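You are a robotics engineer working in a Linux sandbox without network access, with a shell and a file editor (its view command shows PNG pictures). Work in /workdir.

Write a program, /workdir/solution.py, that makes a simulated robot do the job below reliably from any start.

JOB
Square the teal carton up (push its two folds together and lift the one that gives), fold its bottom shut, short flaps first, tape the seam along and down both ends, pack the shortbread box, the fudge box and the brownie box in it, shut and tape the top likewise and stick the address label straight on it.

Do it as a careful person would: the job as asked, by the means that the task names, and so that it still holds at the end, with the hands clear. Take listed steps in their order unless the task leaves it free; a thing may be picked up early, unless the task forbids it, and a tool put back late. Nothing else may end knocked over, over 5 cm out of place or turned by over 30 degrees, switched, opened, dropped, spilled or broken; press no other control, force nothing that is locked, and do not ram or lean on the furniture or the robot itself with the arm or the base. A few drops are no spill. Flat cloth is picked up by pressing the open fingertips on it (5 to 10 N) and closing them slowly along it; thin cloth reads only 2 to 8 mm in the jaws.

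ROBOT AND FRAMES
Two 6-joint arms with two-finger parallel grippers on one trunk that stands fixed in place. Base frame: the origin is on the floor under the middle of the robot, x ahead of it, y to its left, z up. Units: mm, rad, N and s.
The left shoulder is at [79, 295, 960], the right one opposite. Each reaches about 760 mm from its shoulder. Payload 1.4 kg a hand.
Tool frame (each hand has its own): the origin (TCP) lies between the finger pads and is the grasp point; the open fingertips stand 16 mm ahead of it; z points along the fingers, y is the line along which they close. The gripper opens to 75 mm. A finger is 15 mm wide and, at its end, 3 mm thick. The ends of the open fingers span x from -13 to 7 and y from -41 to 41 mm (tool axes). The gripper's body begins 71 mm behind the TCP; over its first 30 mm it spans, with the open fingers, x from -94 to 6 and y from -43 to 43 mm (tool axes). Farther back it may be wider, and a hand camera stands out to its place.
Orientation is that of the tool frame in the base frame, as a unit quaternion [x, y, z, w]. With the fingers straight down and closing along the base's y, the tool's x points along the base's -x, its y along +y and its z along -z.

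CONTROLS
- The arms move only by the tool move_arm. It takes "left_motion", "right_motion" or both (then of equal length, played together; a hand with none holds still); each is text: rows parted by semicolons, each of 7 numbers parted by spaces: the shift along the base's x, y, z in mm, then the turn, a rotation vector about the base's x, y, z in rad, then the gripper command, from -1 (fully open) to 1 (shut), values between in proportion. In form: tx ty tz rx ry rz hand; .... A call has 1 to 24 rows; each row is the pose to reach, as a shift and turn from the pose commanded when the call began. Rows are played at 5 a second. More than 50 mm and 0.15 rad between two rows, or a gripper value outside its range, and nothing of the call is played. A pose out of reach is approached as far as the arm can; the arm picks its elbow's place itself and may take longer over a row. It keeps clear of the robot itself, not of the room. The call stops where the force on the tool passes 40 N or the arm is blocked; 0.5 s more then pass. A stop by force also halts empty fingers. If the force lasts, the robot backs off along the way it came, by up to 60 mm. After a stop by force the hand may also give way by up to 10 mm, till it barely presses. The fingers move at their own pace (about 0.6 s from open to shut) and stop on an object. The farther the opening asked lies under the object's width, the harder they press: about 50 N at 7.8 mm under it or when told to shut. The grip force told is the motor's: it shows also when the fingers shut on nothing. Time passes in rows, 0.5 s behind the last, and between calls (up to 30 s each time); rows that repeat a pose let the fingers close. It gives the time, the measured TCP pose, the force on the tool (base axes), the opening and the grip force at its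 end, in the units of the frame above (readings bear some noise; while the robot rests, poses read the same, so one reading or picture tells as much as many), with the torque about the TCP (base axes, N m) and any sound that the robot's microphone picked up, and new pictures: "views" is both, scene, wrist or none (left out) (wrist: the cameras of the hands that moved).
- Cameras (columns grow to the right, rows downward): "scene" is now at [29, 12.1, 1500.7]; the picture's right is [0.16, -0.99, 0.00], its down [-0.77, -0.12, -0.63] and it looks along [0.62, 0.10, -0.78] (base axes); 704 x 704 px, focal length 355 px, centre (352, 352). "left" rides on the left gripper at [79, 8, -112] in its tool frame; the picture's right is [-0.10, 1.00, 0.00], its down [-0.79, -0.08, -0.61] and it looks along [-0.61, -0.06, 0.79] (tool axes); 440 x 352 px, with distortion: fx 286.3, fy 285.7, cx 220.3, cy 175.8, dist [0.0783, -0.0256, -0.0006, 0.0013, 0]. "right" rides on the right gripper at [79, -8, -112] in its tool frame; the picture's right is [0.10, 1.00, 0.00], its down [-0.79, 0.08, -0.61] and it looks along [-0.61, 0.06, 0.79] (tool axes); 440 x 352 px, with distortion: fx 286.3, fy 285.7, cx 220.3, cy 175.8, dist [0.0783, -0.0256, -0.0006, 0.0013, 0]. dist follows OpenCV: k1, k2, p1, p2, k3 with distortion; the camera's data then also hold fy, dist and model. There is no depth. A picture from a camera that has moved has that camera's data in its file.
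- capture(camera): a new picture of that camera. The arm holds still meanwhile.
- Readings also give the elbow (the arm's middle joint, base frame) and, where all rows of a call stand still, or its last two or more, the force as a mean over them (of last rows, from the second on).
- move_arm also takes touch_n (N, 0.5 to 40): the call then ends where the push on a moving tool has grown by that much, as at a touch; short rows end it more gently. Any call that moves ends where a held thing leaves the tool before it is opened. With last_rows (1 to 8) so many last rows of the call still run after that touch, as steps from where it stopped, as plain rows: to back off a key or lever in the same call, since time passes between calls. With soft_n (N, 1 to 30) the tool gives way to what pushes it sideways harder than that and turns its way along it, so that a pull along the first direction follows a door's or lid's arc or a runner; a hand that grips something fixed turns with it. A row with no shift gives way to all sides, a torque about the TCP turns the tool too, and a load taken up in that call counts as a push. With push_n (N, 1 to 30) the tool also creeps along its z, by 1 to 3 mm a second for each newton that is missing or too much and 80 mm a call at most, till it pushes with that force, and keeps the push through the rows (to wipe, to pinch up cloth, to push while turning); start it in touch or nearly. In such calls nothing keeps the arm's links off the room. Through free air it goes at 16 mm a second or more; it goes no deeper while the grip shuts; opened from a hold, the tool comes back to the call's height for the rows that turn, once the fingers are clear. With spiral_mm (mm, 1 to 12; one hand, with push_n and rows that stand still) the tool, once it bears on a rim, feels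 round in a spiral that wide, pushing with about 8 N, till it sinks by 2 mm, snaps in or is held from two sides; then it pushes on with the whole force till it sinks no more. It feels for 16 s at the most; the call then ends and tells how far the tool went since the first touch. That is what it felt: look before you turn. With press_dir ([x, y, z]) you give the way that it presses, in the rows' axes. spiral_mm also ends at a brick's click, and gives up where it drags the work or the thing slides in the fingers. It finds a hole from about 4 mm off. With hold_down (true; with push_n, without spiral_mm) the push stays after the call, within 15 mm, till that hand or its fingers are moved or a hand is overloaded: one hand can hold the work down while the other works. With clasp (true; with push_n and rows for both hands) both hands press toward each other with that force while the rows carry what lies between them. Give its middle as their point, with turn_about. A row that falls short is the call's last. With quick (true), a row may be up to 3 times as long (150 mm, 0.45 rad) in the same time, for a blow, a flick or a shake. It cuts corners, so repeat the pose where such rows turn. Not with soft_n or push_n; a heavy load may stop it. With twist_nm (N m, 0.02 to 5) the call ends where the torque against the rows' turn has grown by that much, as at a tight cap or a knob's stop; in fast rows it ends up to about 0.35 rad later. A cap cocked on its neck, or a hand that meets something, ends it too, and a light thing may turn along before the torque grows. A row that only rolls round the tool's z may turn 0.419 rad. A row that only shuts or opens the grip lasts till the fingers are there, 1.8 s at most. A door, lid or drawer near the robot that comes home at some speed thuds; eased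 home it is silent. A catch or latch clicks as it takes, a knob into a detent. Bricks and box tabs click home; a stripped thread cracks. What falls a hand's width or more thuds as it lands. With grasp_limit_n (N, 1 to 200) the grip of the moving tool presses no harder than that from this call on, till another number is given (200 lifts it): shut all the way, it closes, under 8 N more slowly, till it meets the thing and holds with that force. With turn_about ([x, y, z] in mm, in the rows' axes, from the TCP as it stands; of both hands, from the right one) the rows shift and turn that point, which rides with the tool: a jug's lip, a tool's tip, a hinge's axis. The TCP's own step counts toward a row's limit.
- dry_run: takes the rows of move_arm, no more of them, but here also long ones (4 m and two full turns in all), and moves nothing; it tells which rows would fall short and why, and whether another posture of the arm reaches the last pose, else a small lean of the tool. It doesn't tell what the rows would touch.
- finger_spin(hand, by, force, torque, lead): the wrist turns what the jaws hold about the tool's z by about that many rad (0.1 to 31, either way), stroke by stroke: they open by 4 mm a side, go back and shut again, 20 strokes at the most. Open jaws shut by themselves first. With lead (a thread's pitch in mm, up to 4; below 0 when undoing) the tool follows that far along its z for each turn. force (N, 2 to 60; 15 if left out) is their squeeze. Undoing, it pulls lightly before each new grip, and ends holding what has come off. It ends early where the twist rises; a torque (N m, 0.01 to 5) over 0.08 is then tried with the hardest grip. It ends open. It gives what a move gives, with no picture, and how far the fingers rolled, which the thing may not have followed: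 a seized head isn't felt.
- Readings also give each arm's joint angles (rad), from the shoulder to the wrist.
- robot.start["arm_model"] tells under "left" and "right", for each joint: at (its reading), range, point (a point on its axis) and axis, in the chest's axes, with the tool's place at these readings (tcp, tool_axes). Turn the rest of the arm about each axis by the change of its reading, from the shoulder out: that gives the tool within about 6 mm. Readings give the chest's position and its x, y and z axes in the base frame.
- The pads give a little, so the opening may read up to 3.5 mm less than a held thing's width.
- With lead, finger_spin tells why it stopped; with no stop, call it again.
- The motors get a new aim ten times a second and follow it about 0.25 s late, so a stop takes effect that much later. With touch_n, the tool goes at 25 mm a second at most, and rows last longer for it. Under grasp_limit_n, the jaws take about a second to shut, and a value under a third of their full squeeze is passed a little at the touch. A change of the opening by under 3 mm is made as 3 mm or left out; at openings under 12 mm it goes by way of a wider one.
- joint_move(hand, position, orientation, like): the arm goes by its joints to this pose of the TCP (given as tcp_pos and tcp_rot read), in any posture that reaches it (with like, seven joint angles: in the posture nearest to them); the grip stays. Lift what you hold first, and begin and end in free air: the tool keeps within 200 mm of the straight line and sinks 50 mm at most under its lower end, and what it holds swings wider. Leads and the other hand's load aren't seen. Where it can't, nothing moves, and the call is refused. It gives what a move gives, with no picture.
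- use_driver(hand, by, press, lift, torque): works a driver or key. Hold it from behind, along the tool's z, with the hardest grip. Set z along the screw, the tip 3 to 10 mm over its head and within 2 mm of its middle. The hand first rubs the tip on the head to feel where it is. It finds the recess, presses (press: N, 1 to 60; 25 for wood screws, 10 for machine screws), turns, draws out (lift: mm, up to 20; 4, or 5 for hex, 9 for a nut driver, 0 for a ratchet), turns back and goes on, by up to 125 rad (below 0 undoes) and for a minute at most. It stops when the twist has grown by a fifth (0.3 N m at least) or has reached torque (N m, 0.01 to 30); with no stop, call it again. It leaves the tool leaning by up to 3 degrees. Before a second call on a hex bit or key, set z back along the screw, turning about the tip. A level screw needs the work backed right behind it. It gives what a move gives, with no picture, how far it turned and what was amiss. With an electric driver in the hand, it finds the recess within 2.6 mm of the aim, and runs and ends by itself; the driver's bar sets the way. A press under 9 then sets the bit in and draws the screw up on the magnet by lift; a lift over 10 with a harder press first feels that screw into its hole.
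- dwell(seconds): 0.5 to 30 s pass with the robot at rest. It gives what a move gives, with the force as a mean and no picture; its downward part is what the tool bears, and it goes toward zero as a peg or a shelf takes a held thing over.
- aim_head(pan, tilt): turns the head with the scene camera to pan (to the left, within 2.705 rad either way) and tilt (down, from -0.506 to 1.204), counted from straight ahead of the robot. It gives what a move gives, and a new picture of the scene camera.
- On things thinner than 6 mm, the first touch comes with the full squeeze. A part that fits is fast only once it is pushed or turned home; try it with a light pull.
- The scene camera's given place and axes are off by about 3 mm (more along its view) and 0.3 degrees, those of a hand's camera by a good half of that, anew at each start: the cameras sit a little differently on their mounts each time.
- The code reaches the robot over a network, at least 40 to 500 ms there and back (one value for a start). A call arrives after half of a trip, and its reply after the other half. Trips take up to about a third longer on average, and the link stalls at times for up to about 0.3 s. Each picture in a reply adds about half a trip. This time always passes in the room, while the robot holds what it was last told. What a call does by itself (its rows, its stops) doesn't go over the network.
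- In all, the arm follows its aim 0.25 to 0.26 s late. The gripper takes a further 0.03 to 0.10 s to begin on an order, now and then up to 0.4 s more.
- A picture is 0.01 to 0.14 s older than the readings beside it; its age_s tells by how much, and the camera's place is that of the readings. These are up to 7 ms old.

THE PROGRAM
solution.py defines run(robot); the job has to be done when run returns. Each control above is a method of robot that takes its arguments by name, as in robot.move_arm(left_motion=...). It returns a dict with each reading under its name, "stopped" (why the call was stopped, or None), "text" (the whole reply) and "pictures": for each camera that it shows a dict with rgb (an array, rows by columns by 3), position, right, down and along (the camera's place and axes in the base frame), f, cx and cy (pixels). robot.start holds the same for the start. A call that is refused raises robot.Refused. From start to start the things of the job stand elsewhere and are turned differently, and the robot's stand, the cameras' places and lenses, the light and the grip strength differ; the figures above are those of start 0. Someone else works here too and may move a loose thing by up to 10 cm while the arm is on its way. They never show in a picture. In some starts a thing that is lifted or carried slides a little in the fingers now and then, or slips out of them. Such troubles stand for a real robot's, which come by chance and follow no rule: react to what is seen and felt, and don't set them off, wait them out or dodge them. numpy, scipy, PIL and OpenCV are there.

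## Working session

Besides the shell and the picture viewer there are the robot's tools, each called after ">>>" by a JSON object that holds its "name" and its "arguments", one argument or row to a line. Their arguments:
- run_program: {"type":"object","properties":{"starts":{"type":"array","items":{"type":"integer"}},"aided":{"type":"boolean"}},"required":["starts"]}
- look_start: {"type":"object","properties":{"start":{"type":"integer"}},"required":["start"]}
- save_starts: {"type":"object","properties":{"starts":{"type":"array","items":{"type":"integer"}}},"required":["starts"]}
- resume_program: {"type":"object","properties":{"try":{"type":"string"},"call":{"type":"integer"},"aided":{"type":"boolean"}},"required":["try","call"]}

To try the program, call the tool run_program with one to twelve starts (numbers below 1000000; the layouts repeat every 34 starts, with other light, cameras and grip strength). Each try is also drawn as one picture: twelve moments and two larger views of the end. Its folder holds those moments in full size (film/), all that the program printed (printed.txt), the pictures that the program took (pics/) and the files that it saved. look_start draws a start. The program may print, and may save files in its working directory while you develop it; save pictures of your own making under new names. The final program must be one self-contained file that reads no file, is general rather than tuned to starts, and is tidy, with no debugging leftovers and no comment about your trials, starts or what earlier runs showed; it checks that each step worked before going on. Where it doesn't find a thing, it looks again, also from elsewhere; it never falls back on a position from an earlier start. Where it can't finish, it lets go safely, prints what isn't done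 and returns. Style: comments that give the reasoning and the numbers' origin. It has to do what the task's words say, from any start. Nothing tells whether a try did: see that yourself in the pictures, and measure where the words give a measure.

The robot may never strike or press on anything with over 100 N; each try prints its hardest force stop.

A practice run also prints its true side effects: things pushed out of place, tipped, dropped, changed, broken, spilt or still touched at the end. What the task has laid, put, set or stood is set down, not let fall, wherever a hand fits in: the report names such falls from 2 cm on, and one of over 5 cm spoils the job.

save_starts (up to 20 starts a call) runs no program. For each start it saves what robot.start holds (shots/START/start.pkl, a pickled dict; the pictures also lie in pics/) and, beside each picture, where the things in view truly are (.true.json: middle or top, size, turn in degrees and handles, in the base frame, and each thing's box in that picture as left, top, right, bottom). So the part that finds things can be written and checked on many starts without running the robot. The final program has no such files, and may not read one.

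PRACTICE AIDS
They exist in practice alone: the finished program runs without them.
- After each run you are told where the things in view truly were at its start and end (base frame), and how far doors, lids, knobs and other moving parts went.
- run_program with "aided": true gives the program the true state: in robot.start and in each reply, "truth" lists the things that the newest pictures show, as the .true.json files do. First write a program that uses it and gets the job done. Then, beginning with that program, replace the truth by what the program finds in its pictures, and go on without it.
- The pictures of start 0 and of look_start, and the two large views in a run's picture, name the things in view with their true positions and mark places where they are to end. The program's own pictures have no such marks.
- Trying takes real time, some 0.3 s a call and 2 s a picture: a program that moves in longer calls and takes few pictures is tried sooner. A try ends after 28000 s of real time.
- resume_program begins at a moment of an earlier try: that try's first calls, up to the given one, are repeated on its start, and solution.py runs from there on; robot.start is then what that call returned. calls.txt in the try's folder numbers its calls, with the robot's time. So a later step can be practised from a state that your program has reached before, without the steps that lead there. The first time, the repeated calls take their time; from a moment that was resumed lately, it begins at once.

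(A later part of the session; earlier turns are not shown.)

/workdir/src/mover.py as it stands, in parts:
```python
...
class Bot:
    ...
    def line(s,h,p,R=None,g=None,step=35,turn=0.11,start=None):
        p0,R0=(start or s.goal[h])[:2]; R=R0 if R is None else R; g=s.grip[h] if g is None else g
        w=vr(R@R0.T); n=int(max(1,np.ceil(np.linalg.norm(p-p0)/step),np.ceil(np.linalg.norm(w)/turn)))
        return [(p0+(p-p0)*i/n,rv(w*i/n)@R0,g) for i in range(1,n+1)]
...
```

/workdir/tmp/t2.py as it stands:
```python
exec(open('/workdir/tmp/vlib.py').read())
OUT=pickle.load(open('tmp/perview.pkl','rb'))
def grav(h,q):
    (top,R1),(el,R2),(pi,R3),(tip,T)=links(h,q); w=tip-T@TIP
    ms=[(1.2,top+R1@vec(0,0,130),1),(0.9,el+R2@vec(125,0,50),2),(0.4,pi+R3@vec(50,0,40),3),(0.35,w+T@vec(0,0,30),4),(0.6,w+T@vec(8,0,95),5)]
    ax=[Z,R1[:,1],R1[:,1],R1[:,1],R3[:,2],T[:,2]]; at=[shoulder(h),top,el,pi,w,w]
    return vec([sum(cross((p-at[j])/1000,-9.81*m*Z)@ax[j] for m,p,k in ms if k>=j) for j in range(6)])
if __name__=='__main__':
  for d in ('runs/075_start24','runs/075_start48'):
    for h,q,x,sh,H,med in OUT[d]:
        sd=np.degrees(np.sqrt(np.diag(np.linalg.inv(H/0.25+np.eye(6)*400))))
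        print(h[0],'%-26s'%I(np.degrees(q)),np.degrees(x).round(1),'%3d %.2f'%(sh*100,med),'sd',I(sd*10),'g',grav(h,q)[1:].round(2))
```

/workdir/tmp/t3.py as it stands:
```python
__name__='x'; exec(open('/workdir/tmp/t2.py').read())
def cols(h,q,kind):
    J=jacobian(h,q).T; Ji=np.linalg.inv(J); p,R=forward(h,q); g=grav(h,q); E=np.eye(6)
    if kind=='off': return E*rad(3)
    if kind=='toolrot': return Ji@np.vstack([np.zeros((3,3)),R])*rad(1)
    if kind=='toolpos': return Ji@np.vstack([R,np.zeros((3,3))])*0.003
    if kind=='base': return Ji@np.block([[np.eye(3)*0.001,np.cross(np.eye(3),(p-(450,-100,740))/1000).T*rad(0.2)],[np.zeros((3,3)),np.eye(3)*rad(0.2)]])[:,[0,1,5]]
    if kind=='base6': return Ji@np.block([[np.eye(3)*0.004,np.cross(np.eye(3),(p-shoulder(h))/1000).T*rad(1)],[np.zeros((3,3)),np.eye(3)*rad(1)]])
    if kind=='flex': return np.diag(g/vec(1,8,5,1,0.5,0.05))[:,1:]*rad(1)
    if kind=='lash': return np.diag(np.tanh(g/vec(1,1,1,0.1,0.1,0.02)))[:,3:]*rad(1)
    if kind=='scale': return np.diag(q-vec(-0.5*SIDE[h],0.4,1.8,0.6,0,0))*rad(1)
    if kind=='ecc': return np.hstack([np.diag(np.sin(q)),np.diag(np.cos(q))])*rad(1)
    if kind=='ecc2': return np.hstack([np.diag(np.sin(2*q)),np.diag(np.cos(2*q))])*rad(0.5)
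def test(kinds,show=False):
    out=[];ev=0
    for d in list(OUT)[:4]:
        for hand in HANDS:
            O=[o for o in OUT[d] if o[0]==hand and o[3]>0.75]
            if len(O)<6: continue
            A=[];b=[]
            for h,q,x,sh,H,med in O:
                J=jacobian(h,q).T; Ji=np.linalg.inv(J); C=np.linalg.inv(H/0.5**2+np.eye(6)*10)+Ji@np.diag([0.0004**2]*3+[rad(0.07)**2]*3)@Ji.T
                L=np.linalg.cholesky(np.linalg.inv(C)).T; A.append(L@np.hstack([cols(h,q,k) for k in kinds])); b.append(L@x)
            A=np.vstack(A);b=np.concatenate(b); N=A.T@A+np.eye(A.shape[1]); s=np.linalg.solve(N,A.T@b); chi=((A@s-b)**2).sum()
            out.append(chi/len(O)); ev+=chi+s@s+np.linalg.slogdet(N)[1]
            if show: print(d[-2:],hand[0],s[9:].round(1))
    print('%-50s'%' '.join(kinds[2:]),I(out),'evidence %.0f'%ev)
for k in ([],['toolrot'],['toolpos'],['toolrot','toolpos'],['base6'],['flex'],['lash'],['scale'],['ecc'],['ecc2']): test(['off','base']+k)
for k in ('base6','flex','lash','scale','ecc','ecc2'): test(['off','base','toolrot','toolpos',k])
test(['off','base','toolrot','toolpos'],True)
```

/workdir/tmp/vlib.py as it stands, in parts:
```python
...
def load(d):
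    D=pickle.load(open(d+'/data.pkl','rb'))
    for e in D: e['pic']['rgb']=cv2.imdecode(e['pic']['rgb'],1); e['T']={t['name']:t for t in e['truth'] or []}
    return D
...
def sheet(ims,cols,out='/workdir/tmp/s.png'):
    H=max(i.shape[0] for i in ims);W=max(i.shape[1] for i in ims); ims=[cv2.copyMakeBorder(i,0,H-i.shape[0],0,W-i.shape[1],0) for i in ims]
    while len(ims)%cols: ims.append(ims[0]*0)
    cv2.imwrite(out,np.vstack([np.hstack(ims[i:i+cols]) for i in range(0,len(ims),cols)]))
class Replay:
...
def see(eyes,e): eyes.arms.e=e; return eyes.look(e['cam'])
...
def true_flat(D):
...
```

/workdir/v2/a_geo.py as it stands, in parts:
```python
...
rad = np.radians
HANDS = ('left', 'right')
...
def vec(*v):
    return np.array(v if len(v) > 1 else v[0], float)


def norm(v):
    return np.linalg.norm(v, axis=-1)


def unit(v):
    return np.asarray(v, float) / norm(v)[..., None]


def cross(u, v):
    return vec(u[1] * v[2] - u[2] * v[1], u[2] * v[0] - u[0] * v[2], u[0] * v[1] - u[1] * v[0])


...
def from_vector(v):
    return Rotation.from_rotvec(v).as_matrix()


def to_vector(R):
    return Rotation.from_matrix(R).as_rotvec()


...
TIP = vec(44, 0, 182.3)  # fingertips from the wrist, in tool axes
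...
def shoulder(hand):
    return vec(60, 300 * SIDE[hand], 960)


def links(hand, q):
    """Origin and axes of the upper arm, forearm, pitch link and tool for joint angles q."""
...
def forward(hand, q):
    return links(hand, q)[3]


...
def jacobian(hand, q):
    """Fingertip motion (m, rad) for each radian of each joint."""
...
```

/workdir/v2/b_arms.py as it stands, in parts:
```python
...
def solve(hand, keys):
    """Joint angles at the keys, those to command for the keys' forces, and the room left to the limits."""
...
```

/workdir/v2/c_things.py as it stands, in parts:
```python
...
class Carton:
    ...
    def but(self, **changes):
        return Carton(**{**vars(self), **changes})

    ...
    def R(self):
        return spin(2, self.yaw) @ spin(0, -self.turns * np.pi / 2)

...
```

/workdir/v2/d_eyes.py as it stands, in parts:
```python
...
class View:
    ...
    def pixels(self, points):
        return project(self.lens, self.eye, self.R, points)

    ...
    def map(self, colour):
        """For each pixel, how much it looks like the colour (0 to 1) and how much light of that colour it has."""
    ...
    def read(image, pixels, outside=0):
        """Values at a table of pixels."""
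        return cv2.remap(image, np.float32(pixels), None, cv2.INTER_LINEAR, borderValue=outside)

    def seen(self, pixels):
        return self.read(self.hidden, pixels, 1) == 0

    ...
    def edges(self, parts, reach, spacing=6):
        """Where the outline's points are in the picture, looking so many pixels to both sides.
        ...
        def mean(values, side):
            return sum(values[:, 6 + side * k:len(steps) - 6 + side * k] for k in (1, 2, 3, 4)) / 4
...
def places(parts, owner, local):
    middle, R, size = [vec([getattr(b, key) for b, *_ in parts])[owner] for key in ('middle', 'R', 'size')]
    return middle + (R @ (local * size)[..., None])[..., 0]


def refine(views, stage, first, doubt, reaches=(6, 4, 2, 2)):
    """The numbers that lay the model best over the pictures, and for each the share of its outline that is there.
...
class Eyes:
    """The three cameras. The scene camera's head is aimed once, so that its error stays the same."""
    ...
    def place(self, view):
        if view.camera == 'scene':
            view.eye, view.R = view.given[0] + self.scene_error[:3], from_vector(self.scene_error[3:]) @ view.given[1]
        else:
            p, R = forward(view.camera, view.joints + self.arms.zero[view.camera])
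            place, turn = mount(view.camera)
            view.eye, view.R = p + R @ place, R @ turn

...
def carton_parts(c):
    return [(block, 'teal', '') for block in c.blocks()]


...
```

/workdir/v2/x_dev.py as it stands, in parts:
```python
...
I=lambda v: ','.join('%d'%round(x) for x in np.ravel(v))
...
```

```bash
cd /workdir; cat >> tmp/vlib.py <<'EOF'
def drawres(v,parts,reach=3,sc=1.2,mag=6):
    im=cv2.resize(np.uint8(np.clip(v.rgb,0,255))[:280,:,::-1].copy(),None,fx=sc,fy=sc,interpolation=cv2.INTER_CUBIC)
    o,l,n,px,f=v.edges(parts,reach); h=v.pixels(places(parts,o,l)); P=lambda p: tuple(np.int32((p+0.5)*sc*16-8).tolist())
    for a,b,g in zip(h,px,f):
        if g: cv2.line(im,P(a),P(a+(b-a)*mag),(0,0,255),1,16,4)
        else: cv2.circle(im,P(a),16,(255,0,0),-1,16,4)
    return im
EOF
cat > tmp/t4.py <<'EOF'
exec(open('/workdir/tmp/vlib.py').read()); import sys
OUT=pickle.load(open('tmp/perview.pkl','rb')); d='runs/075_start'+sys.argv[1]; h=sys.argv[2]
D=load(d); eyes=Eyes(Replay()); c0=true_flat(D)
V=[see(eyes,e) for e in D if e['tag']=='cal' and e['cam']==h]; z0=np.median([o[2] for o in OUT[d] if o[0]==h],0); lens=V[0].lens
def stage(x):
    eyes.arms.zero[h]=x[:6]
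    for v in V:
        eyes.place(v); v.eye=v.eye+v.R@x[6:9]; v.R=v.R@from_vector(x[9:12]); v.lens=(lens[0]*(1+x[12]),lens[1]*(1+x[12]),lens[2],lens[3],np.add(lens[4],[x[13],0,0,0,0]))
    return carton_parts(c0.but(x=c0.x+x[14],y=c0.y+x[15],yaw=c0.yaw+x[16]))
x,sh=refine(V,stage,np.r_[z0,np.zeros(11)],np.r_[rad([1.5,1.5,1.5,3,3,3]),3,3,3,rad([1,1,1]),0.02,0.02,0.5,0.5,0.004],(20,14,9,6,6,4,4,3,3,2,2)); parts=stage(x)
print(np.degrees(x[:6]),x[6:9],np.degrees(x[9:12]),x[12:14]*100,x[14:16],np.degrees(x[16]),I(sh*100))
sheet([drawres(v,parts,6) for v in V],3)
EOF
for s in 24 39 65; do for h in left right; do python3 tmp/t4.py $s $h; done; done; python3 tmp/t4.py 48 left; python3 tmp/t4.py 48 right
```

```text
[ 1.09  0.36  0.35  0.23 -1.71 -3.19] [ 0.83  1.15 -0.95] [-0.05  0.11 -0.1 ] [-0.35 -1.47] [ 0.2  -0.18] 0.0059846131621915395 71,67,30,88,86,100,71,82,87
[-0.09 -0.76  0.11  1.47 -0.51 -0.8 ] [-0.82  0.07  2.7 ] [0.22 0.19 0.47] [ 2.31 -1.66] [-0.84 -0.16] -0.5141352252526173 76,57,60,100,78,52,84,49,89
[0.22 0.53 0.62 0.15 0.95 1.11] [0.02 1.37 2.7 ] [-0.08  0.28  0.23] [-0.   -1.37] [-0.14  0.14] 0.05448477462932718 85,29,63,95,41,95,96,100,76
[ 1.1  -1.09  0.41  2.18 -0.97 -1.99] [-0.89 -1.15  5.8 ] [0.18 0.51 0.83] [3.97 0.87] [-0.34  0.17] -0.37597185324181637 80,47,60,21,90,95,67,37,57
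[-0.03 -0.23  0.8  -0.2   0.29 -1.52] [ 0.41  2.18 -2.15] [ 0.18  0.05 -0.03] [0.79 0.12] [ 0.11 -0.18] 0.01795593719965178 35,75,59,72,98,73,49,100,69
[-0.07 -0.76  1.2  -1.16  0.05  3.54] [1.91 1.04 9.73] [-0.28  0.05 -0.37] [-0.57 -4.37] [-0.94  0.24] -0.5464578060033346 92,95,78,48,64,74,69,89,83
[ 0.83 -0.36  0.42  3.15  0.71  0.67] [-2.23 -1.04  1.72] [-0.19  0.61  1.03] [ 2.56 -2.29] [-0.15 -0.02] 0.25763421798251934 100,15,84,83,79,80,69,83,85
[-0.02 -0.46  0.27  0.49 -0.14  0.64] [-2.84 -0.3   7.11] [-0.02 -0.17  0.69] [-2.04 -0.38] [-0.7   0.01] -0.3991859771112231 72,59,52,48,7,61,71,52,11
```

View /workdir/tmp/s.png

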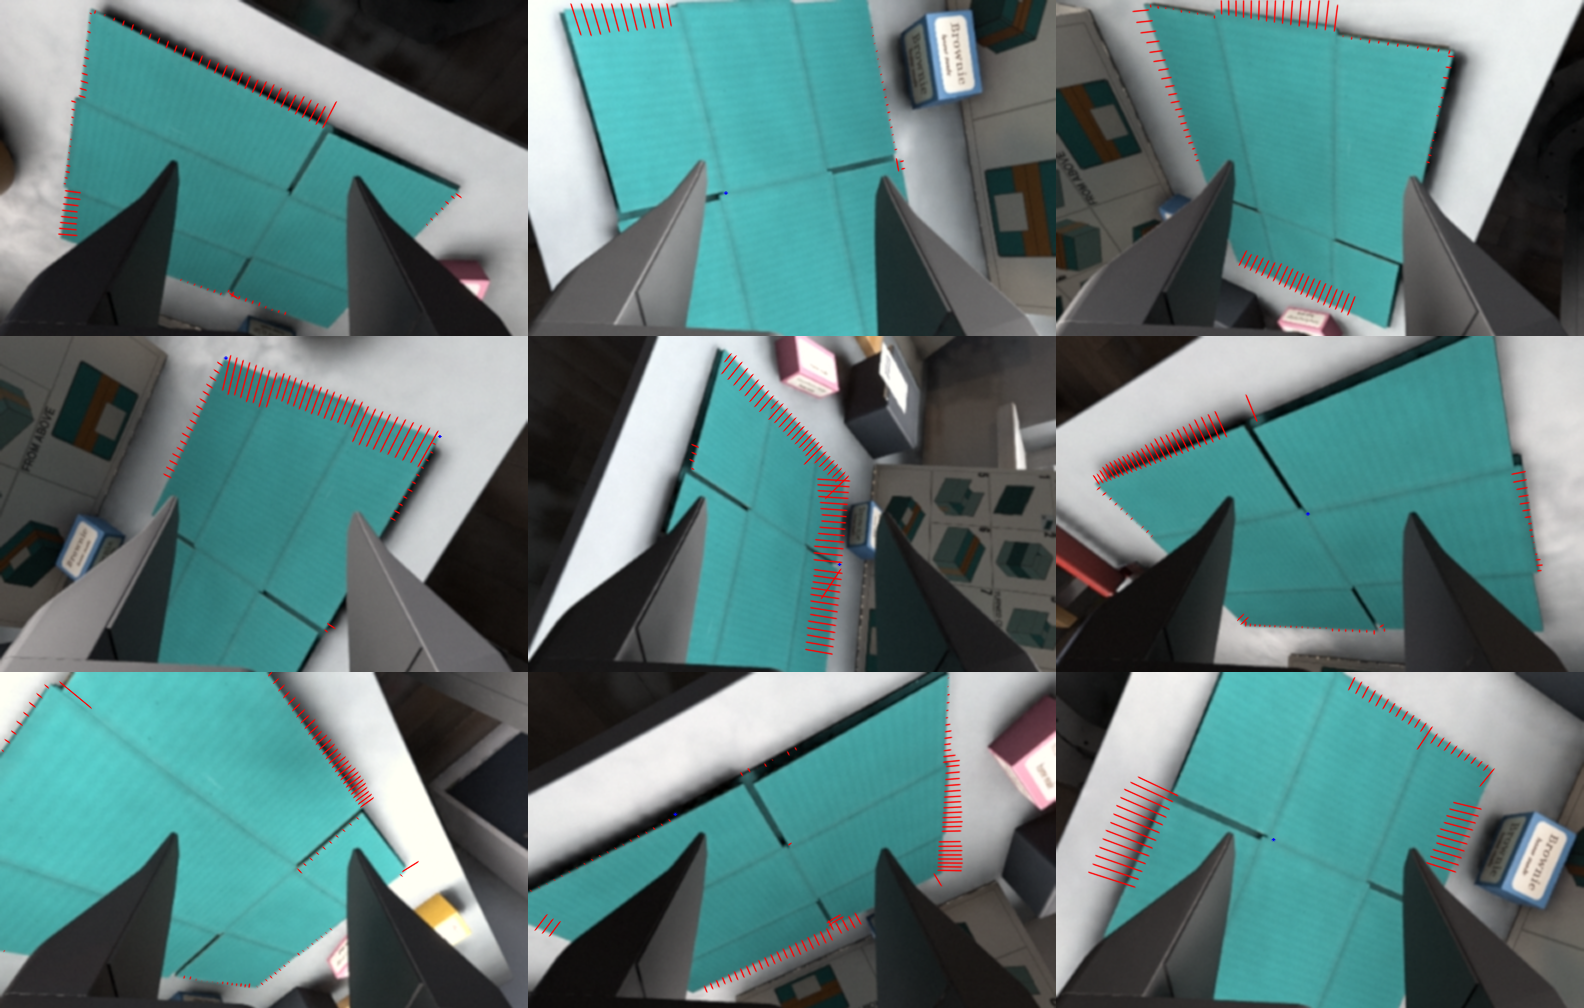

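```bash
cd /workdir; cat > tmp/t5.py <<'EOF'
exec(open('/workdir/tmp/vlib.py').read())
OLD=pickle.load(open('tmp/perview.pkl','rb')); OUT={}
zt=lambda u: 752.3 if u>45 else 747+(u+105)/150*5.3
SEG=[]
for s in (1,-1):
    SEG+=[((50,s*125.5),(250,s*125.5),(0,s),'e'),((253,s*56),(253,s*122),(1,0),'e'),((-102,s*53),(-102,s*118),(-1,0),'e'),((50,s*50.5),(250,s*50.5),(0,s),'c'),((-100,s*47),(40,s*47),(0,s),'c')]
SEG+=[((45,-42),(45,42),(1,0),'c')]
P=[];N=[];K=[];ID=[]
for i,(a,b,n,k) in enumerate(SEG):
    for t in np.linspace(0,1,int(norm(vec(a)-b)/5)):
        u,v=vec(a)+(vec(b)-a)*t; P.append((u,v,zt(u)-743.5)); N.append((*n,0)); K.append(k); ID.append(i)
P,N,K,ID=vec(P),vec(N),np.array(K),np.array(ID)
def match(v,W,Nw,reach):
    h=v.pixels(W); t=unit(v.pixels(W+np.cross(Z,Nw))-h); n=np.column_stack([t[:,1],-t[:,0]]); n*=np.sign(((v.pixels(W+Nw)-h)*n).sum(1))[:,None]
    st=np.arange(-reach-4,reach+4.1,0.5); L=h[:,None]+st[:,None]*n[:,None]; ok=v.seen(L).all(1); li=v.map('teal')[1]
    prof=sum(v.read(li,L+k*t[:,None]) for k in(-2,-1,0,1,2))/5; lg=sum(v.read(np.ascontiguousarray(v.rgb[...,1]),L+k*t[:,None]) for k in(-4,-2,0,2,4))/5
    e=prof[:,6:-10]-prof[:,10:-6]; c=(lg[:,2:-14]+lg[:,14:-2])/2-lg[:,8:-8]; S=np.where((K=='e')[:,None],e,c*8); b=np.clip(S.argmax(1),1,S.shape[1]-2); r=np.arange(len(b))
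    d=(S[r,b-1]-S[r,b+1])/(2*(S[r,b-1]-2*S[r,b]+S[r,b+1])-1e-9); ok&=(S[r,b]>12)&(abs(d)<1)
    return h+(st[8:-8][b]+0.5*d)[:,None]*n,n,ok
RES=[]
for d in OLD:
    D=load(d); eyes=Eyes(Replay()); c0=true_flat(D); W=c0.origin+P@c0.R.T; Nw=N@c0.R.T; O=OUT[d]=[]; last={h:D[0]['q'][h] for h in HANDS}
    for e,o in zip([e for e in D if e['tag']=='cal'],OLD[d]):
        v=see(eyes,e); h=v.camera; x=o[2].copy(); z0=np.median([k[2] for k in OLD[d] if k[0]==h],0)
        def pix(x): eyes.arms.zero[h]=x; eyes.place(v); return v.pixels(W)
        for reach in (10,7,5,3,2,2):
            pix(x); t,n,ok=match(v,W,Nw,reach); f=lambda x:((pix(x)-t)*n).sum(1)[ok]
            x=least_squares(lambda x:np.r_[f(x),(x-z0)/0.04],x,loss='cauchy',f_scale=reach/5,x_scale=0.01).x
        m=f(x); J=np.column_stack([(f(x+1e-5*k)-m)/1e-5 for k in np.eye(6)]); w=1/(1+(m/0.4)**2)**2
        O.append((h,v.joints,x,(abs(m)<0.8).mean(),J.T*w@J,np.median(abs(m)),np.sign(v.joints-last[h]))); last[h]=v.joints; RES+=list(zip(ID[ok],m))
pickle.dump(OUT,open('tmp/perview2.pkl','wb')); RES=vec(RES); print([round(np.median(RES[RES[:,0]==i,1]),2) for i in range(len(SEG))])
for d in ('runs/075_start48',):
    for h,q,x,sh,H,med,dr in OUT[d]:
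        sd=np.degrees(np.sqrt(np.diag(np.linalg.inv(H/0.25+np.eye(6)*400)))); print(h[0],'%-26s'%I(np.degrees(q)),np.degrees(x).round(1),'%3d %.2f'%(sh*100,med),'sd',I(sd*10),I(dr))
EOF
python3 tmp/t5.py; sed -i "s/perview.pkl/perview2.pkl/" tmp/t2.py; python3 - <<'EOF'
s=open('/workdir/tmp/t3.py').read()
s=s.replace("def cols(h,q,kind):","def cols(h,q,kind,dr):").replace("    if kind=='scale'","    if kind=='dir': return np.diag(dr)*rad(0.5)\n    if kind=='scale'").replace("for h,q,x,sh,H,med in O","for h,q,x,sh,H,med,dr in O").replace("cols(h,q,k)","cols(h,q,k,dr)").replace("['ecc2']):","['ecc2'],['dir']):").replace("'ecc','ecc2'): test","'ecc','ecc2','dir'): test").replace("test(['off','base','toolrot','toolpos'],True)","")
open('/workdir/tmp/t3.py','w').write(s)
EOF
python3 tmp/t3.py
```

```text
[np.float64(0.05), np.float64(0.09), np.float64(-0.01), np.float64(-0.17), np.float64(0.11), np.float64(-0.16), np.float64(0.14), np.float64(0.04), np.float64(0.02), np.float64(0.19), np.float64(-0.05)]
l -63,40,67,62,12,3          [ 0.9  1.4 -1.3  3.2  1.4  1.4]  97 0.14 sd 1,2,3,3,2,2 -1,1,-1,-1,1,1
l -63,29,128,-31,29,102      [ 1.3  1.1 -0.4  2.2 -0.8  2. ]  94 0.11 sd 1,1,1,3,2,1 -1,-1,1,-1,1,1
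l -43,36,114,-19,-40,-91     [ 0.5  3.4 -2.4  2.7  1.1  2.6]  90 0.17 sd 1,1,1,3,2,1 1,1,-1,1,-1,-1
l -70,57,51,47,15,-105       [ 2.  -1.7  6.  -2.2  0.1  4.1]  84 0.25 sd 1,3,7,6,1,2 -1,1,-1,1,1,-1
l -63,53,52,51,29,103        [ 0.4  1.1 -0.8  2.7  0.9  1.6]  94 0.11 sd 2,2,6,5,3,1 1,-1,1,1,1,1
l -41,39,78,48,-39,-43       [ 1.3  3.  -1.8  3.1  0.3  3.3]  82 0.42 sd 1,2,5,5,1,2 1,-1,1,-1,-1,-1
l -34,56,50,76,-41,0         [-0.5  0.8 -0.8  1.4  2.6 -0. ]  95 0.12 sd 1,4,6,5,2,2 1,1,-1,1,-1,1
l -69,39,89,27,40,66         [ 1.1  1.  -0.2  1.9  0.6  2.3]  96 0.09 sd 1,2,3,4,2,1 -1,-1,1,-1,1,1
l -58,33,86,27,-12,-96       [0.2 2.3 0.5 0.7 3.  2.1]  95 0.13 sd 2,2,4,5,3,2 1,-1,-1,-1,-1,-1
r 16,2,114,66,-4,-4          [-1.3  2.1 -2.6  1.8  0.2  0.4]  63 0.33 sd 3,3,4,3,2,4 1,1,1,1,-1,-1
r -6,0,141,14,34,102         [-0.6  0.6  0.1  0.4  1.   0.8]  95 0.12 sd 3,2,3,4,4,3 -1,-1,1,-1,1,1
r -21,-20,148,28,15,-103     [-1.2  1.4  1.6 -3.   2.2  0.4]  91 0.15 sd 1,1,3,3,1,1 -1,-1,1,1,-1,-1
r 41,-17,140,43,-44,-72      [-0.2  0.5 -0.9  1.4 -0.6  1.1]  95 0.19 sd 3,5,4,4,2,4 1,1,-1,1,-1,1
r -42,19,131,65,57,-6        [-0.4  0.8 -0.7  1.4  0.3 -0. ]  97 0.14 sd 1,4,3,3,1,3 -1,1,-1,1,1,1
r 38,30,97,65,-17,70         [ 0.1  1.5 -0.9  0.5 -1.3  2. ]  73 0.42 sd 0,1,1,1,1,1 1,1,-1,1,-1,1
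r -12,30,98,67,19,-59        [ 0.2 -0.6  2.  -2.4  0.4  1.4]  96 0.19 sd 1,2,3,3,1,2 -1,-1,1,1,1,-1
r 18,-18,147,28,5,46         [-0.6  0.5 -0.4  1.1 -0.2  0.4]  79 0.36 sd 2,1,1,2,2,2 1,-1,1,-1,-1,1
r -7,25,105,56,35,58         [-0.2 -2.3  4.4 -4.4  0.3  0.9]  91 0.17 sd 1,5,7,7,1,2 -1,1,-1,1,1,1
                                                   63,74,115,138,136,132,76,147 evidence 7867
toolrot                                            57,66,59,129,106,119,70,118 evidence 6681
toolpos                                            60,62,71,91,86,122,70,112 evidence 6267
toolrot toolpos                                    55,59,48,90,77,116,67,99 evidence 5822
base6                                              58,59,91,97,118,76,72,100 evidence 6171
flex                                               60,67,68,132,106,75,67,136 evidence 6650
lash                                               58,72,58,134,116,80,71,126 evidence 6661
scale                                              60,70,64,134,109,69,70,135 evidence 6676
ecc                                                55,61,55,101,82,57,65,123 evidence 5985
ecc2                                               54,60,47,80,80,57,65,119 evidence 5684
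dir                                                56,66,51,130,119,91,67,127 evidence 6653
toolrot toolpos base6                              51,50,40,61,70,65,63,66 evidence 4697
toolrot toolpos flex                               52,54,41,68,68,62,63,67 evidence 4950
toolrot toolpos lash                               51,57,41,81,70,70,65,64 evidence 5110
toolrot toolpos scale                              51,54,42,68,68,52,65,66 evidence 4924
toolrot toolpos ecc                                45,47,34,47,56,37,61,54 evidence 4443
toolrot toolpos ecc2                               43,46,34,41,58,44,60,50 evidence 4400
toolrot toolpos dir                                48,50,33,54,67,87,61,89 evidence 5126
```

```bash
cd /workdir; cat runs/075_start48/pics/$(ls runs/075_start48/pics | grep 'left.json' | head -2 | tail -1); echo; cat > tmp/t6.py <<'EOF'
src=open('/workdir/tmp/t5.py').read(); exec(src[:src.index('RES=[]')]); OUT=pickle.load(open('tmp/perview2.pkl','rb'))
from scipy.sparse import lil_matrix
for d in list(OUT)[:4]:
  for hand in HANDS:
    D=load(d); eyes=Eyes(Replay()); c0=true_flat(D); V=[];X0=[]
    for e,o in zip([e for e in D if e['tag']=='cal'],OUT[d]):
        if o[0]==hand: eyes.arms.zero[hand]=o[2]; V.append(see(eyes,e)); X0.append(np.r_[V[-1].eye,to_vector(V[-1].R)])
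    if not V: continue
    L0=V[0].lens; x=np.r_[np.zeros(10),np.ravel(X0)]; Nw=N@c0.R.T
    def setup(x):
        for v,p in zip(V,x[10:].reshape(-1,6)): v.eye=p[:3]; v.R=from_vector(p[3:]); v.lens=(L0[0]+x[0],L0[1]+x[0]+x[1],L0[2]+x[2],L0[3]+x[3],np.add(L0[4],[x[4]/100,x[5]/100,0,0,0]))
        Q=P.copy(); Q[:,2]+=x[6]*np.clip((45-P[:,0])/150,0,1)+np.maximum(abs(P[:,1])-50,0)/75*np.where(P[:,0]>45,x[7],x[8]); Q[:,1]*=1+x[9]/125
        return c0.origin+Q@c0.R.T
    for reach in (4,3,2):
        W=setup(x); M=[match(v,W,Nw,reach) for v in V]
        def f(x): W=setup(x); return np.concatenate([((v.pixels(W)-t)*n).sum(1)[ok] for v,(t,n,ok) in zip(V,M)]+[x[:10]/30])
        x=least_squares(f,x,loss='soft_l1',f_scale=0.3,x_scale='jac',max_nfev=25).x
    print(d[-2:],hand[0],x[:6].round(1),x[6:10].round(1),'%.2f'%np.median(abs(f(x))))
EOF
python3 tmp/t6.py
```

```text
{"position": [240.5, 5.8, 1004.1], "right": [0.9064, 0.3597, 0.2216], "down": [0.0993, -0.6911, 0.716], "along": [0.4108, -0.6269, -0.662], "f": 286.3, "cx": 220.3, "cy": 175.8, "fy": 285.7, "dist": [0.0783, -0.0256, -0.0006, 0.0013, 0], "model": "radial", "age_s": 0.029}
24 l [ 1.3 -5.4 -2.1  4.6  1.2 -3.5] [-1.5 -0.5 -2.2  1.6] 0.16
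24 r [-10.9   2.1  -1.8  -4.5   2.7  -5.8] [-0.6 -0.3  0.9  2.3] 0.15
39 l [  2.  -10.8   3.1   0.9   2.1  -3.4] [-1.2 -0.2  1.5  5.4] 0.15
39 r [-5.7  1.7 -3.6  3.6  2.3 -2.6] [ 0.1 -0.9 -0.2  2.5] 0.19
48 l [ 7.9 -6.4 -1.7 11.4  2.  -4.4] [-0.4 -0.8  1.3  2.7] 0.13
48 r [-7.7  2.8 -0.2 -5.3  5.1 -6.9] [ 0.2 -1.1  1.   3.5] 0.16
65 l [ 4.5 -5.1  2.4  2.9  2.9 -4.7] [-1.9 -0.9  0.9  2.9] 0.16
65 r [-2.2  2.3 -2.2 -0.6  3.  -2.5] [-0.5 -1.3  1.   3.4] 0.17
```

```bash
cd /workdir; cat > tmp/t6.py <<'EOF'
src=open('/workdir/tmp/t5.py').read(); exec(src[:src.index('RES=[]')]); OUT=pickle.load(open('tmp/perview2.pkl','rb'))
for d in list(OUT)[:4]:
    D=load(d); eyes=Eyes(Replay()); c0=true_flat(D); V=[];X0=[]
    for e,o in zip([e for e in D if e['tag']=='cal'],OUT[d]):
        eyes.arms.zero[o[0]]=o[2]; V.append(see(eyes,e)); X0.append(np.r_[V[-1].eye,to_vector(V[-1].R)])
    L0=V[0].lens; x=np.r_[np.zeros(14),np.ravel(X0)]; Nw=N@c0.R.T
    def setup(x):
        for v,p in zip(V,x[14:].reshape(-1,6)): v.eye=p[:3]; v.R=from_vector(p[3:])
        Q=P+N*x[ID,None]; Q[:,2]+=x[11]*np.clip((45-P[:,0])/150,0,1)+np.maximum(abs(P[:,1])-50,0)/75*np.where(P[:,0]>45,x[12],x[13])
        return c0.origin+Q@c0.R.T
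    for reach in (5,3,2):
        W=setup(x); M=[match(v,W,Nw,reach) for v in V]
        def f(x): W=setup(x); return np.concatenate([((v.pixels(W)-t)*n).sum(1)[ok] for v,(t,n,ok) in zip(V,M)]+[x[:14]/3,[3*(x[3]+x[8]+x[4]+x[9]),3*(x[3]-x[8]),3*x[10]]])
        x=least_squares(f,x,loss='soft_l1',f_scale=0.3,x_scale='jac',max_nfev=25).x
    print(d[-2:],x[:5].round(1),x[5:10].round(1),x[10:14].round(1),'%.2f'%np.median(abs(f(x))))
print([t for n,t in D[0]['T'].items() if 'flap' in n][:2])
EOF
python3 tmp/t6.py
```

```text
24 [-0.5 -1.2 -0.4  0.3 -0.5] [ 2.3 -1.1 -0.2  0.3 -0.1] [ 0.  -0.4  0.  -0.1] 0.10
39 [-0.4 -1.5  0.2  0.3 -0.5] [ 2.4 -1.   0.1  0.3 -0.2] [ 0.  -0.  -0.3  0. ] 0.11
48 [-0.7 -1.5 -0.6  0.3 -0.3] [ 2.5 -1.3 -0.4  0.3 -0.2] [ 0.  -0.4 -0.2 -0. ] 0.09
65 [-0.9 -1.  -0.7  0.3 -0.4] [ 2.6 -1.  -0.6  0.3 -0.2] [ 0.  -0.5 -0.1 -0.2] 0.08
[{'name': 'teal carton back bottom flap', 'centre': [340.0, -392.0, 751.0], 'handles': [[311.0, -427.0, 751.0]], 'moves': 'turns', 'axis': [0.02, -1.0, 0.0], 'pivot': [378.0, -392.0, 751.0], 'now': 0.0, 'shut_open': [90.0, 0.0]}]
```

```bash
cd /workdir; python3 - <<'EOF'
s=open('/workdir/tmp/t5.py').read()
s=s.replace("def match(","P=P+N*vec([-0.6,-1.3,-0.4,0.3,-0.4,2.45,-1.1,-0.3,0.3,-0.2,0])[ID,None]+vec(0,1.5,0)\ndef match(")
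open('/workdir/tmp/t5.py','w').write(s)
EOF
python3 tmp/t5.py | tail -18; python3 tmp/t3.py
```

```text
l -63,40,67,62,12,3          [ 1.1  1.6 -1.5  3.1  1.2  1.7]  97 0.09 sd 1,2,3,3,2,2 -1,1,-1,-1,1,1
l -63,29,128,-31,29,102      [ 1.5  1.4 -0.8  2.3 -1.   2.1]  95 0.07 sd 1,1,1,3,2,1 -1,-1,1,-1,1,1
l -43,36,114,-19,-40,-91     [ 1.1  1.7 -2.6  5.9  0.2  2.2]  98 0.10 sd 1,1,1,2,1,1 1,1,-1,1,-1,-1
l -70,57,51,47,15,-105       [ 1.3  1.  -0.7  3.2  0.8  2. ]  96 0.08 sd 0,2,5,3,1,1 -1,1,-1,1,1,-1
l -63,53,52,51,29,103        [ 0.8  1.9 -2.6  3.7  0.3  1.8]  95 0.08 sd 2,2,6,5,3,1 1,-1,1,1,1,1
l -41,39,78,48,-39,-43       [ 0.8  2.8 -3.5  5.3  1.2  2.1]  98 0.08 sd 1,1,4,4,1,1 1,-1,1,-1,-1,-1
l -34,56,50,76,-41,0         [ 0.6  5.1 -8.9  7.8  1.3  1.6]  98 0.09 sd 1,4,7,5,2,2 1,1,-1,1,-1,1
l -69,39,89,27,40,66         [ 1.4  1.1 -0.2  1.4  0.3  2.7]  98 0.07 sd 1,2,3,4,2,1 -1,-1,1,-1,1,1
l -58,33,86,27,-12,-96       [ 1.   1.5 -1.2  4.   0.7  2.1]  96 0.07 sd 1,1,3,3,1,1 1,-1,-1,-1,-1,-1
r 16,2,114,66,-4,-4          [-0.5  0.3 -0.4  0.4 -0.3  1.3]  98 0.14 sd 2,2,2,2,1,2 1,1,1,1,-1,-1
r -6,0,141,14,34,102         [ 0.4  0.4 -0.5  0.8 -0.4  1.8]  95 0.13 sd 3,2,3,4,4,3 -1,-1,1,-1,1,1
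r -21,-20,148,28,15,-103     [-0.5  1.3 -0.8  0.2  1.   1. ]  97 0.09 sd 1,1,2,2,1,1 -1,-1,1,1,-1,-1
r 41,-17,140,43,-44,-72      [-0.9  0.2 -0.1 -0.2 -0.3  0.1]  98 0.11 sd 2,4,4,3,2,4 1,1,-1,1,-1,1
r -42,19,131,65,57,-6        [-0.   0.7 -0.7  0.8  0.5  0.6]  98 0.10 sd 1,3,3,3,1,3 -1,1,-1,1,1,1
r 38,30,97,65,-17,70         [-0.1  0.5 -0.1  0.1 -1.   1.8]  97 0.12 sd 0,1,1,1,1,1 1,1,-1,1,-1,1
r -12,30,98,67,19,-59        [-0.2  0.7 -0.9  0.5 -0.   1.1]  94 0.13 sd 1,1,2,2,0,1 -1,-1,1,1,1,-1
r 18,-18,147,28,5,46         [-0.4  0.3  0.1  0.4 -0.4  1. ]  97 0.15 sd 2,1,1,1,2,2 1,-1,1,-1,-1,1
r -7,25,105,56,35,58         [ 0.2  0.4 -1.   0.8 -0.3  1.6]  95 0.10 sd 1,5,8,7,1,2 -1,1,-1,1,1,1
                                                   33,30,64,77,70,64,34,44 evidence 4618
toolrot                                            24,17,29,37,33,55,20,25 evidence 3191
toolpos                                            32,23,34,40,36,60,32,20 evidence 3415
toolrot toolpos                                    20,15,17,26,21,50,19,15 evidence 2666
base6                                              21,26,46,53,45,30,18,38 evidence 3177
flex                                               28,22,34,55,42,36,25,34 evidence 3571
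lash                                               28,25,31,59,53,38,28,37 evidence 3729
scale                                              29,22,37,66,47,32,25,36 evidence 3721
ecc                                                24,19,34,52,24,29,22,33 evidence 3345
ecc2                                               23,18,31,51,21,28,22,35 evidence 3250
dir                                                28,24,29,65,55,42,24,29 evidence 3795
toolrot toolpos base6                              11,12,10,15,11,24,9,13 evidence 1830
toolrot toolpos flex                               16,12,17,23,18,23,17,9 evidence 2294
toolrot toolpos lash                               16,12,17,23,18,28,18,8 evidence 2353
toolrot toolpos scale                              18,12,17,22,18,16,17,8 evidence 2234
toolrot toolpos ecc                                13,10,12,17,11,14,15,6 evidence 2076
toolrot toolpos ecc2                               13,9,12,19,11,17,15,7 evidence 2114
toolrot toolpos dir                                17,9,13,19,15,29,13,10 evidence 2339
```

```bash
cd /workdir; cat > tmp/t7.py <<'EOF'
src=open('/workdir/tmp/t3.py').read(); exec(src[:src.index("for k in ([]")])
old=cols
def cols(h,q,kind,dr):
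    J=jacobian(h,q).T; Ji=np.linalg.inv(J); (top,R1),(el,R2),(pi,R3),(p,T)=links(h,q); w=p-T@TIP
    def at(o,R,ps,rs): return Ji@np.block([[R*ps/1000,np.cross(R.T,(p-o)/1000).T*rad(rs)],[np.zeros((3,3)),R*rad(rs)]])
    if kind=='basepos': return at(shoulder(h),np.eye(3),4,1)[:,:3]
    if kind=='baserot': return at(shoulder(h),np.eye(3),4,1)[:,3:5]
    if kind=='upper': return at(top,R1,3,1)
    if kind=='fore': return at(el,R2,3,1)
    if kind=='pitch': return at(pi,R3,3,1)
    if kind=='len': return np.column_stack([at(top,R1,3,1)[:,2],at(el,R2,3,1)[:,0]])
    return old(h,q,kind,dr)
B=['off','base','toolrot','toolpos']
for k in ('basepos','baserot','upper','fore','pitch','len'): test(B+[k])
for k in ('upper','fore','pitch','flex','lash','dir','scale','ecc'): test(B+['base6',k])
test(['off','base','toolrot','base6']); test(['off','base','toolpos','base6'])
test(B+['base6'],True)
for h,q,x,sh,H,med,dr in OUT['runs/075_start48']:
    p,R=forward(h,q); p2,R2=forward(h,q+x); r=np.degrees(to_vector(R2@R.T)); print(h[0],'%-26s'%I(np.degrees(q)),I(p),'base',I(p2-p),r.round(1),'tool',I((p2-p)@R),(r@R).round(1))
EOF
python3 tmp/t7.py
```

```text
toolrot toolpos basepos                            20,15,17,22,19,47,19,15 evidence 2370
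toolrot toolpos baserot                            11,13,10,22,14,25,9,13 evidence 2102
toolrot toolpos upper                              18,13,15,24,21,36,18,11 evidence 2474
toolrot toolpos fore                               16,14,13,24,17,42,15,13 evidence 2527
toolrot toolpos pitch                              18,15,15,25,21,37,19,12 evidence 2509
toolrot toolpos len                                20,15,17,25,19,36,19,12 evidence 2349
toolrot toolpos base6 upper                        9,10,8,14,10,19,9,10 evidence 1800
toolrot toolpos base6 fore                         9,10,8,13,10,22,9,9 evidence 1845
toolrot toolpos base6 pitch                        10,11,9,13,10,17,9,10 evidence 1785
toolrot toolpos base6 flex                         7,7,9,11,10,10,8,8 evidence 1684
toolrot toolpos base6 lash                         8,7,9,11,10,12,9,7 evidence 1659
toolrot toolpos base6 dir                          9,5,7,6,8,4,4,7 evidence 1602
toolrot toolpos base6 scale                        9,9,9,12,9,7,8,7 evidence 1733
toolrot toolpos base6 ecc                          6,6,6,9,4,6,8,5 evidence 1675
toolrot base6                                      14,13,25,27,24,28,10,23 evidence 2281
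toolpos base6                                      17,20,21,21,15,25,18,15 evidence 2167
24 l [-0.1 -0.3 -0.3  0.3 -0.4  0.1  0.   1.  -0.   0.5 -0.6  0.1]
24 r [-0.  -0.3 -0.  -0.3 -0.1  0.3  1.7 -0.1 -0.2 -0.1 -0.4  0. ]
39 l [ 0.1 -0.4 -0.  -0.7  0.2 -0.2  0.9 -0.2  0.   0.4 -1.3 -0. ]
39 r [-0.3 -0.3 -0.3 -1.  -0.1  0.5  3.3  1.  -0.9  0.4 -0.8 -0. ]
48 l [-0.1 -0.2 -0.1 -1.   0.4  0.7  3.1 -0.3 -0.7  0.6 -0.5 -0. ]
48 r [ 0.  -0.1  0.2  0.4 -0.2 -0.9  1.3 -0.3 -0.5 -0.3 -1.2  0. ]
65 l [ 0.1 -0.3 -0.2 -0.  -0.1  0.3 -0.7  0.5  0.1  0.6 -1.1 -0. ]
65 r [ 0.1 -0.2  0.2 -0.7  0.5  0.1  0.6 -0.8 -0.2  0.1 -0.4  0. ]
toolrot toolpos base6                              11,12,10,15,11,24,9,13 evidence 1830
l -63,40,67,62,12,3          300,-78,893 base 8,15,-4 [ 3.8  0.3 -0.3] tool 11,12,4 [-1.2  3.4  1.3]
l -63,29,128,-31,29,102      390,-69,875 base 7,7,-14 [ 3.8  1.  -0.4] tool 3,-14,9 [ 2.9 -0.5  2.6]
l -43,36,114,-19,-40,-91     318,-142,872 base 6,7,-15 [3.4 1.7 0. ] tool -14,11,1 [-3.3 -0.9 -1.6]
l -70,57,51,47,15,-105       279,-270,852 base 10,19,-13 [ 4.4  0.1 -0.2] tool -18,14,10 [-3.3 -2.2  1.8]
l -63,53,52,51,29,103        433,-158,921 base 5,9,-8 [ 3.9  1.  -0.5] tool 3,-10,9 [ 3.1 -0.2  2.6]
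l -41,39,78,48,-39,-43       314,-100,912 base 3,10,-10 [ 3.3  1.5 -0.6] tool -4,13,0 [-3.1  1.4 -1.3]
l -34,56,50,76,-41,0         357,-47,889 base 4,8,-3 [ 2.7  1.8 -0.7] tool 1,8,-4 [-1.3  2.7 -1.5]
l -69,39,89,27,40,66         370,-98,885 base 9,12,-7 [ 4.2  0.4 -0.3] tool 11,-6,11 [2.1 1.9 3.2]
l -58,33,86,27,-12,-96       281,-206,916 base 5,14,-16 [ 4.2  0.6 -0.3] tool -15,15,6 [-3.9 -1.6  0.4]
r 16,2,114,66,-4,-4          280,-255,917 base 0,-2,1 [-0.4  0.1 -1.8] tool 0,-2,-1 [0.2 0.4 1.8]
r -6,0,141,14,34,102         387,-198,894 base 1,1,-1 [ 0.4  1.6 -1.1] tool 0,0,2 [ 0.7 -0.4  1.8]
r -21,-20,148,28,15,-103     323,-392,873 base 1,0,-2 [ 1.6  0.6 -1. ] tool 0,0,2 [-0.5 -0.9  1.7]
r 41,-17,140,43,-44,-72      321,-282,955 base 1,-4,1 [-0.1 -0.3 -1. ] tool 4,0,2 [-0.3  0.7  0.8]
r -42,19,131,65,57,-6        267,-283,906 base 2,-1,2 [ 1.1  0.9 -0.6] tool -1,3,-1 [-0.6  0.4  1.4]
r 38,30,97,65,-17,70         318,-117,838 base 2,-3,-2 [-1.  -0.8 -1.6] tool -3,0,3 [ 0.8 -0.7  1.8]
r -12,30,98,67,19,-59        351,-336,841 base 1,-1,0 [-0.1  0.7 -1.1] tool 0,-1,-1 [-0.2  0.1  1.3]
r 18,-18,147,28,5,46         267,-184,856 base -1,-3,-2 [-0.3  0.8 -1.5] tool 0,-3,1 [0.9 0.1 1.4]
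r -7,25,105,56,35,58         387,-205,889 base 3,1,1 [-0.3  1.1 -1. ] tool 0,3,0 [ 0.4 -0.1  1.5]
```

```bash
cd /workdir; cat > tmp/t8.py <<'EOF'
src=open('/workdir/tmp/t5.py').read(); exec(src[:src.index('RES=[]')]); OUT=pickle.load(open('tmp/perview2.pkl','rb'))
P0=P-N*vec([-0.6,-1.3,-0.4,0.3,-0.4,2.45,-1.1,-0.3,0.3,-0.2,0])[ID,None]-vec(0,1.5,0); OBS={}
for d in list(OUT):
    D=load(d); eyes=Eyes(Replay()); c0=true_flat(D); Nw=N@c0.R.T
    for e,o in zip([e for e in D if e['tag']=='cal'],OUT[d]):
        h=o[0]; eyes.arms.zero[h]=o[2]; v=see(eyes,e); t,n,ok=match(v,c0.origin+P@c0.R.T,Nw,2); ok&=abs(((v.pixels(c0.origin+P@c0.R.T)-t)*n).sum(1))<1
        def f(x):
            eyes.arms.zero[h]=x[:6]; eyes.place(v); g=x[9:]; Q=P0+N*g[ID,None]; Q[:,2]+=g[11]*np.clip((45-P[:,0])/150,0,1)+np.maximum(abs(P[:,1])-50,0)/75*np.where(P[:,0]>45,g[12],g[13])+g[14]
            c=c0.but(x=c0.x+x[6],y=c0.y+x[7],yaw=c0.yaw+x[8]); return ((v.pixels(c.origin+Q@c.R.T)-t)*n).sum(1)
        x=np.r_[o[2],np.zeros(18)]; m=f(x); J=np.column_stack([(f(x+1e-5*k)-m)/1e-5 for k in np.eye(len(x))]); b=J@x-m; A=[];B=[]
        for i in range(len(SEG)):
            I_=np.flatnonzero(ok&(ID==i))
            if len(I_)<5: continue
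            for part in np.array_split(I_,2 if len(I_)>11 else 1): A.append(J[part].mean(0)); B.append(b[part].mean())
        if len(A)>7: OBS.setdefault(d,[]).append((h,v.joints,o[6],vec(A),vec(B)))
pickle.dump(OBS,open('tmp/obs.pkl','wb'))
EOF
python3 tmp/t8.py; cat > tmp/t9.py <<'EOF'
src=open('/workdir/tmp/t7.py').read(); exec(src[:src.index("B=['off'")]); OBS=pickle.load(open('tmp/obs.pkl','rb'))
def test(kinds,show=False,sig=0.2):
    k=sum(cols('left',np.ones(6),c,np.ones(6)).shape[1] for c in kinds); S=3+2*k; A=[];B=[]
    for i,d in enumerate(OBS):
        for h,q,dr,J,b in OBS[d]:
            a=np.zeros((len(b),15+S*len(OBS))); a[:,:15]=J[:,9:]*2; o=15+S*i; a[:,o:o+3]=J[:,6:9]*(0.4,0.4,0.003); o+=3+k*(h=='right')
            a[:,o:o+k]=J[:,:6]@np.hstack([cols(h,q,c,dr) for c in kinds]); A.append(a/sig); B.append(b/sig)
    n=len(A); A=np.vstack(A);B=np.concatenate(B); M=A.T@A+np.eye(A.shape[1]); s=np.linalg.solve(M,A.T@B); r=A@s-B
    print('%-45s rms %.2f evidence %.0f'%(' '.join(kinds),r.std()*sig,r@r+s@s+np.linalg.slogdet(M)[1]))
    if show:
        print('geo',(2*s[:15]).round(1))
        for i,d in enumerate(OBS):
            for j in (0,1): o=15+S*i+3+k*j; print(d[-2:],'lr'[j],(3*s[o:o+6]).round(1),s[o+6:o+k].round(1))
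if __name__!='y':
  for k in ([],['dir'],['toolrot'],['toolpos'],['base6'],['flex'],['lash']): test(['off']+k)
  for k in (['toolrot'],['toolpos'],['base6'],['flex'],['lash'],['scale'],['ecc'],['toolrot','toolpos']): test(['off','dir']+k)
  for k in ('base6','flex','lash','scale','ecc','len'): test(['off','dir','toolrot','toolpos',k])
  test(['off','dir','toolrot','toolpos'],True)
EOF
python3 tmp/t9.py
```

```text
off                                           rms 1.42 evidence 82890
off dir                                       rms 0.89 evidence 36219
off toolrot                                   rms 0.91 evidence 36464
off toolpos                                   rms 0.97 evidence 39625
off base6                                     rms 1.01 evidence 43528
off flex                                      rms 0.87 evidence 34623
off lash                                      rms 1.06 evidence 51112
off dir toolrot                               rms 0.63 evidence 19997
off dir toolpos                               rms 0.63 evidence 19244
off dir base6                                 rms 0.62 evidence 17811
off dir flex                                  rms 0.61 evidence 18614
off dir lash                                  rms 0.71 evidence 24759
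off dir scale                                 rms 0.57 evidence 16946
off dir ecc                                   rms 0.47 evidence 12742
off dir toolrot toolpos                       rms 0.54 evidence 14935
off dir toolrot toolpos base6                 rms 0.39 evidence 8639
off dir toolrot toolpos flex                  rms 0.39 evidence 9003
off dir toolrot toolpos lash                  rms 0.44 evidence 11658
off dir toolrot toolpos scale                 rms 0.38 evidence 8823
off dir toolrot toolpos ecc                   rms 0.28 evidence 6514
off dir toolrot toolpos len                   rms 0.43 evidence 10031
off dir toolrot toolpos                       rms 0.54 evidence 14935
geo [-5.3  0.9 -3.6 -3.9 -4.2  6.   1.7 -3.6  4.1  3.5  3.1 -0.6 -0.1 -0.1 -3.2]
24 l [ 0.3  0.6  0.2  0.1 -1.6 -3.4] [ 0.1  0.1  0.1 -0.2  0.3 -0.1 -0.4 -0.6 -0.3  0.5 -0.4  0.4]
24 r [-1.   0.3  0.2  1.2 -0.1 -0.8] [-0.2 -0.1  0.1 -0.1 -0.2 -0.   0.2 -0.3 -0.  -0.5 -0.2  1. ]
39 l [-1.1  0.6  0.3  0.7  1.   0.6] [-0.2 -0.2 -0.2 -0.2 -0.6 -0.5 -0.1 -0.3 -0.  -0.7  0.3  0.8]
39 r [-0.4  0.   0.9  2.4 -0.6 -3. ] [-0.2 -0.1 -0.1 -0.4 -0.  -0.2 -0.4 -0.8 -0.3 -1.2 -0.   2.2]
48 l [0.2 0.4 0.5 2.9 0.8 0.7] [-0.1 -0.   0.1 -0.2  0.1 -0.1 -0.4 -0.4 -0.  -1.1  0.4  1.3]
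48 r [-0.5  0.6  0.4  0.2  0.2  0.4] [-0.7 -0.1  0.1 -0.3 -0.2 -0.2  0.1 -0.4  0.2  0.8 -0.5 -0.5]
65 l [-0.7  0.9 -0.1 -0.5  0.4 -1.5] [-0.2  0.1  0.2  0.1 -0.1 -0.2 -0.3 -0.4 -0.2  0.2  0.  -0.2]
65 r [-1.2 -0.2  1.6 -1.9  0.   2.2] [-0.3  0.1  0.2  0.1 -0.1 -0.1  0.  -0.2  0.2 -0.9  0.3  0.3]
24 l [ 0.   0.5  0.3 -0.2 -1.1 -4.1] [-0.1 -0.3 -0.4 -0.3 -0.1 -0.1 -0.2 -0.5 -0.3  0.4 -0.6  0.2]
24 r [-1.2  0.1  0.4  1.   0.2 -1.5] [-0.1 -0.1  0.1 -0.1  0.  -0.1  0.4 -0.3  0.  -0.7 -0.7  1. ]
45 l [ 0.8  1.6 -0.2  1.9  0.   0.7] [-0.5  0.7  1.4  1.2  0.3 -0.4  0.1 -1.  -0.1  0.1  0.8  0.2]
45 r [-1.1  0.2  1.   0.1  1.  -1. ] [-0.1 -0.1 -0.2 -0.3 -0.3 -0.3  0.2 -0.4  0.  -0.2 -0.4  0.1]
t9 l [ 0.1 -1.   2.9 -4.7 -2.  -4.8] [-0.5 -0.7 -1.3 -0.3  0.1  1.2 -1.2 -0.1 -0.3 -0.3 -0.9 -2.5]
t9 r [-0.6  0.3  1.  -0.5  1.   1.2] [-0.1 -0.3  0.1  0.2 -0.  -0.  -0.4 -0.5 -0.1  0.2  0.7  0.7]
```

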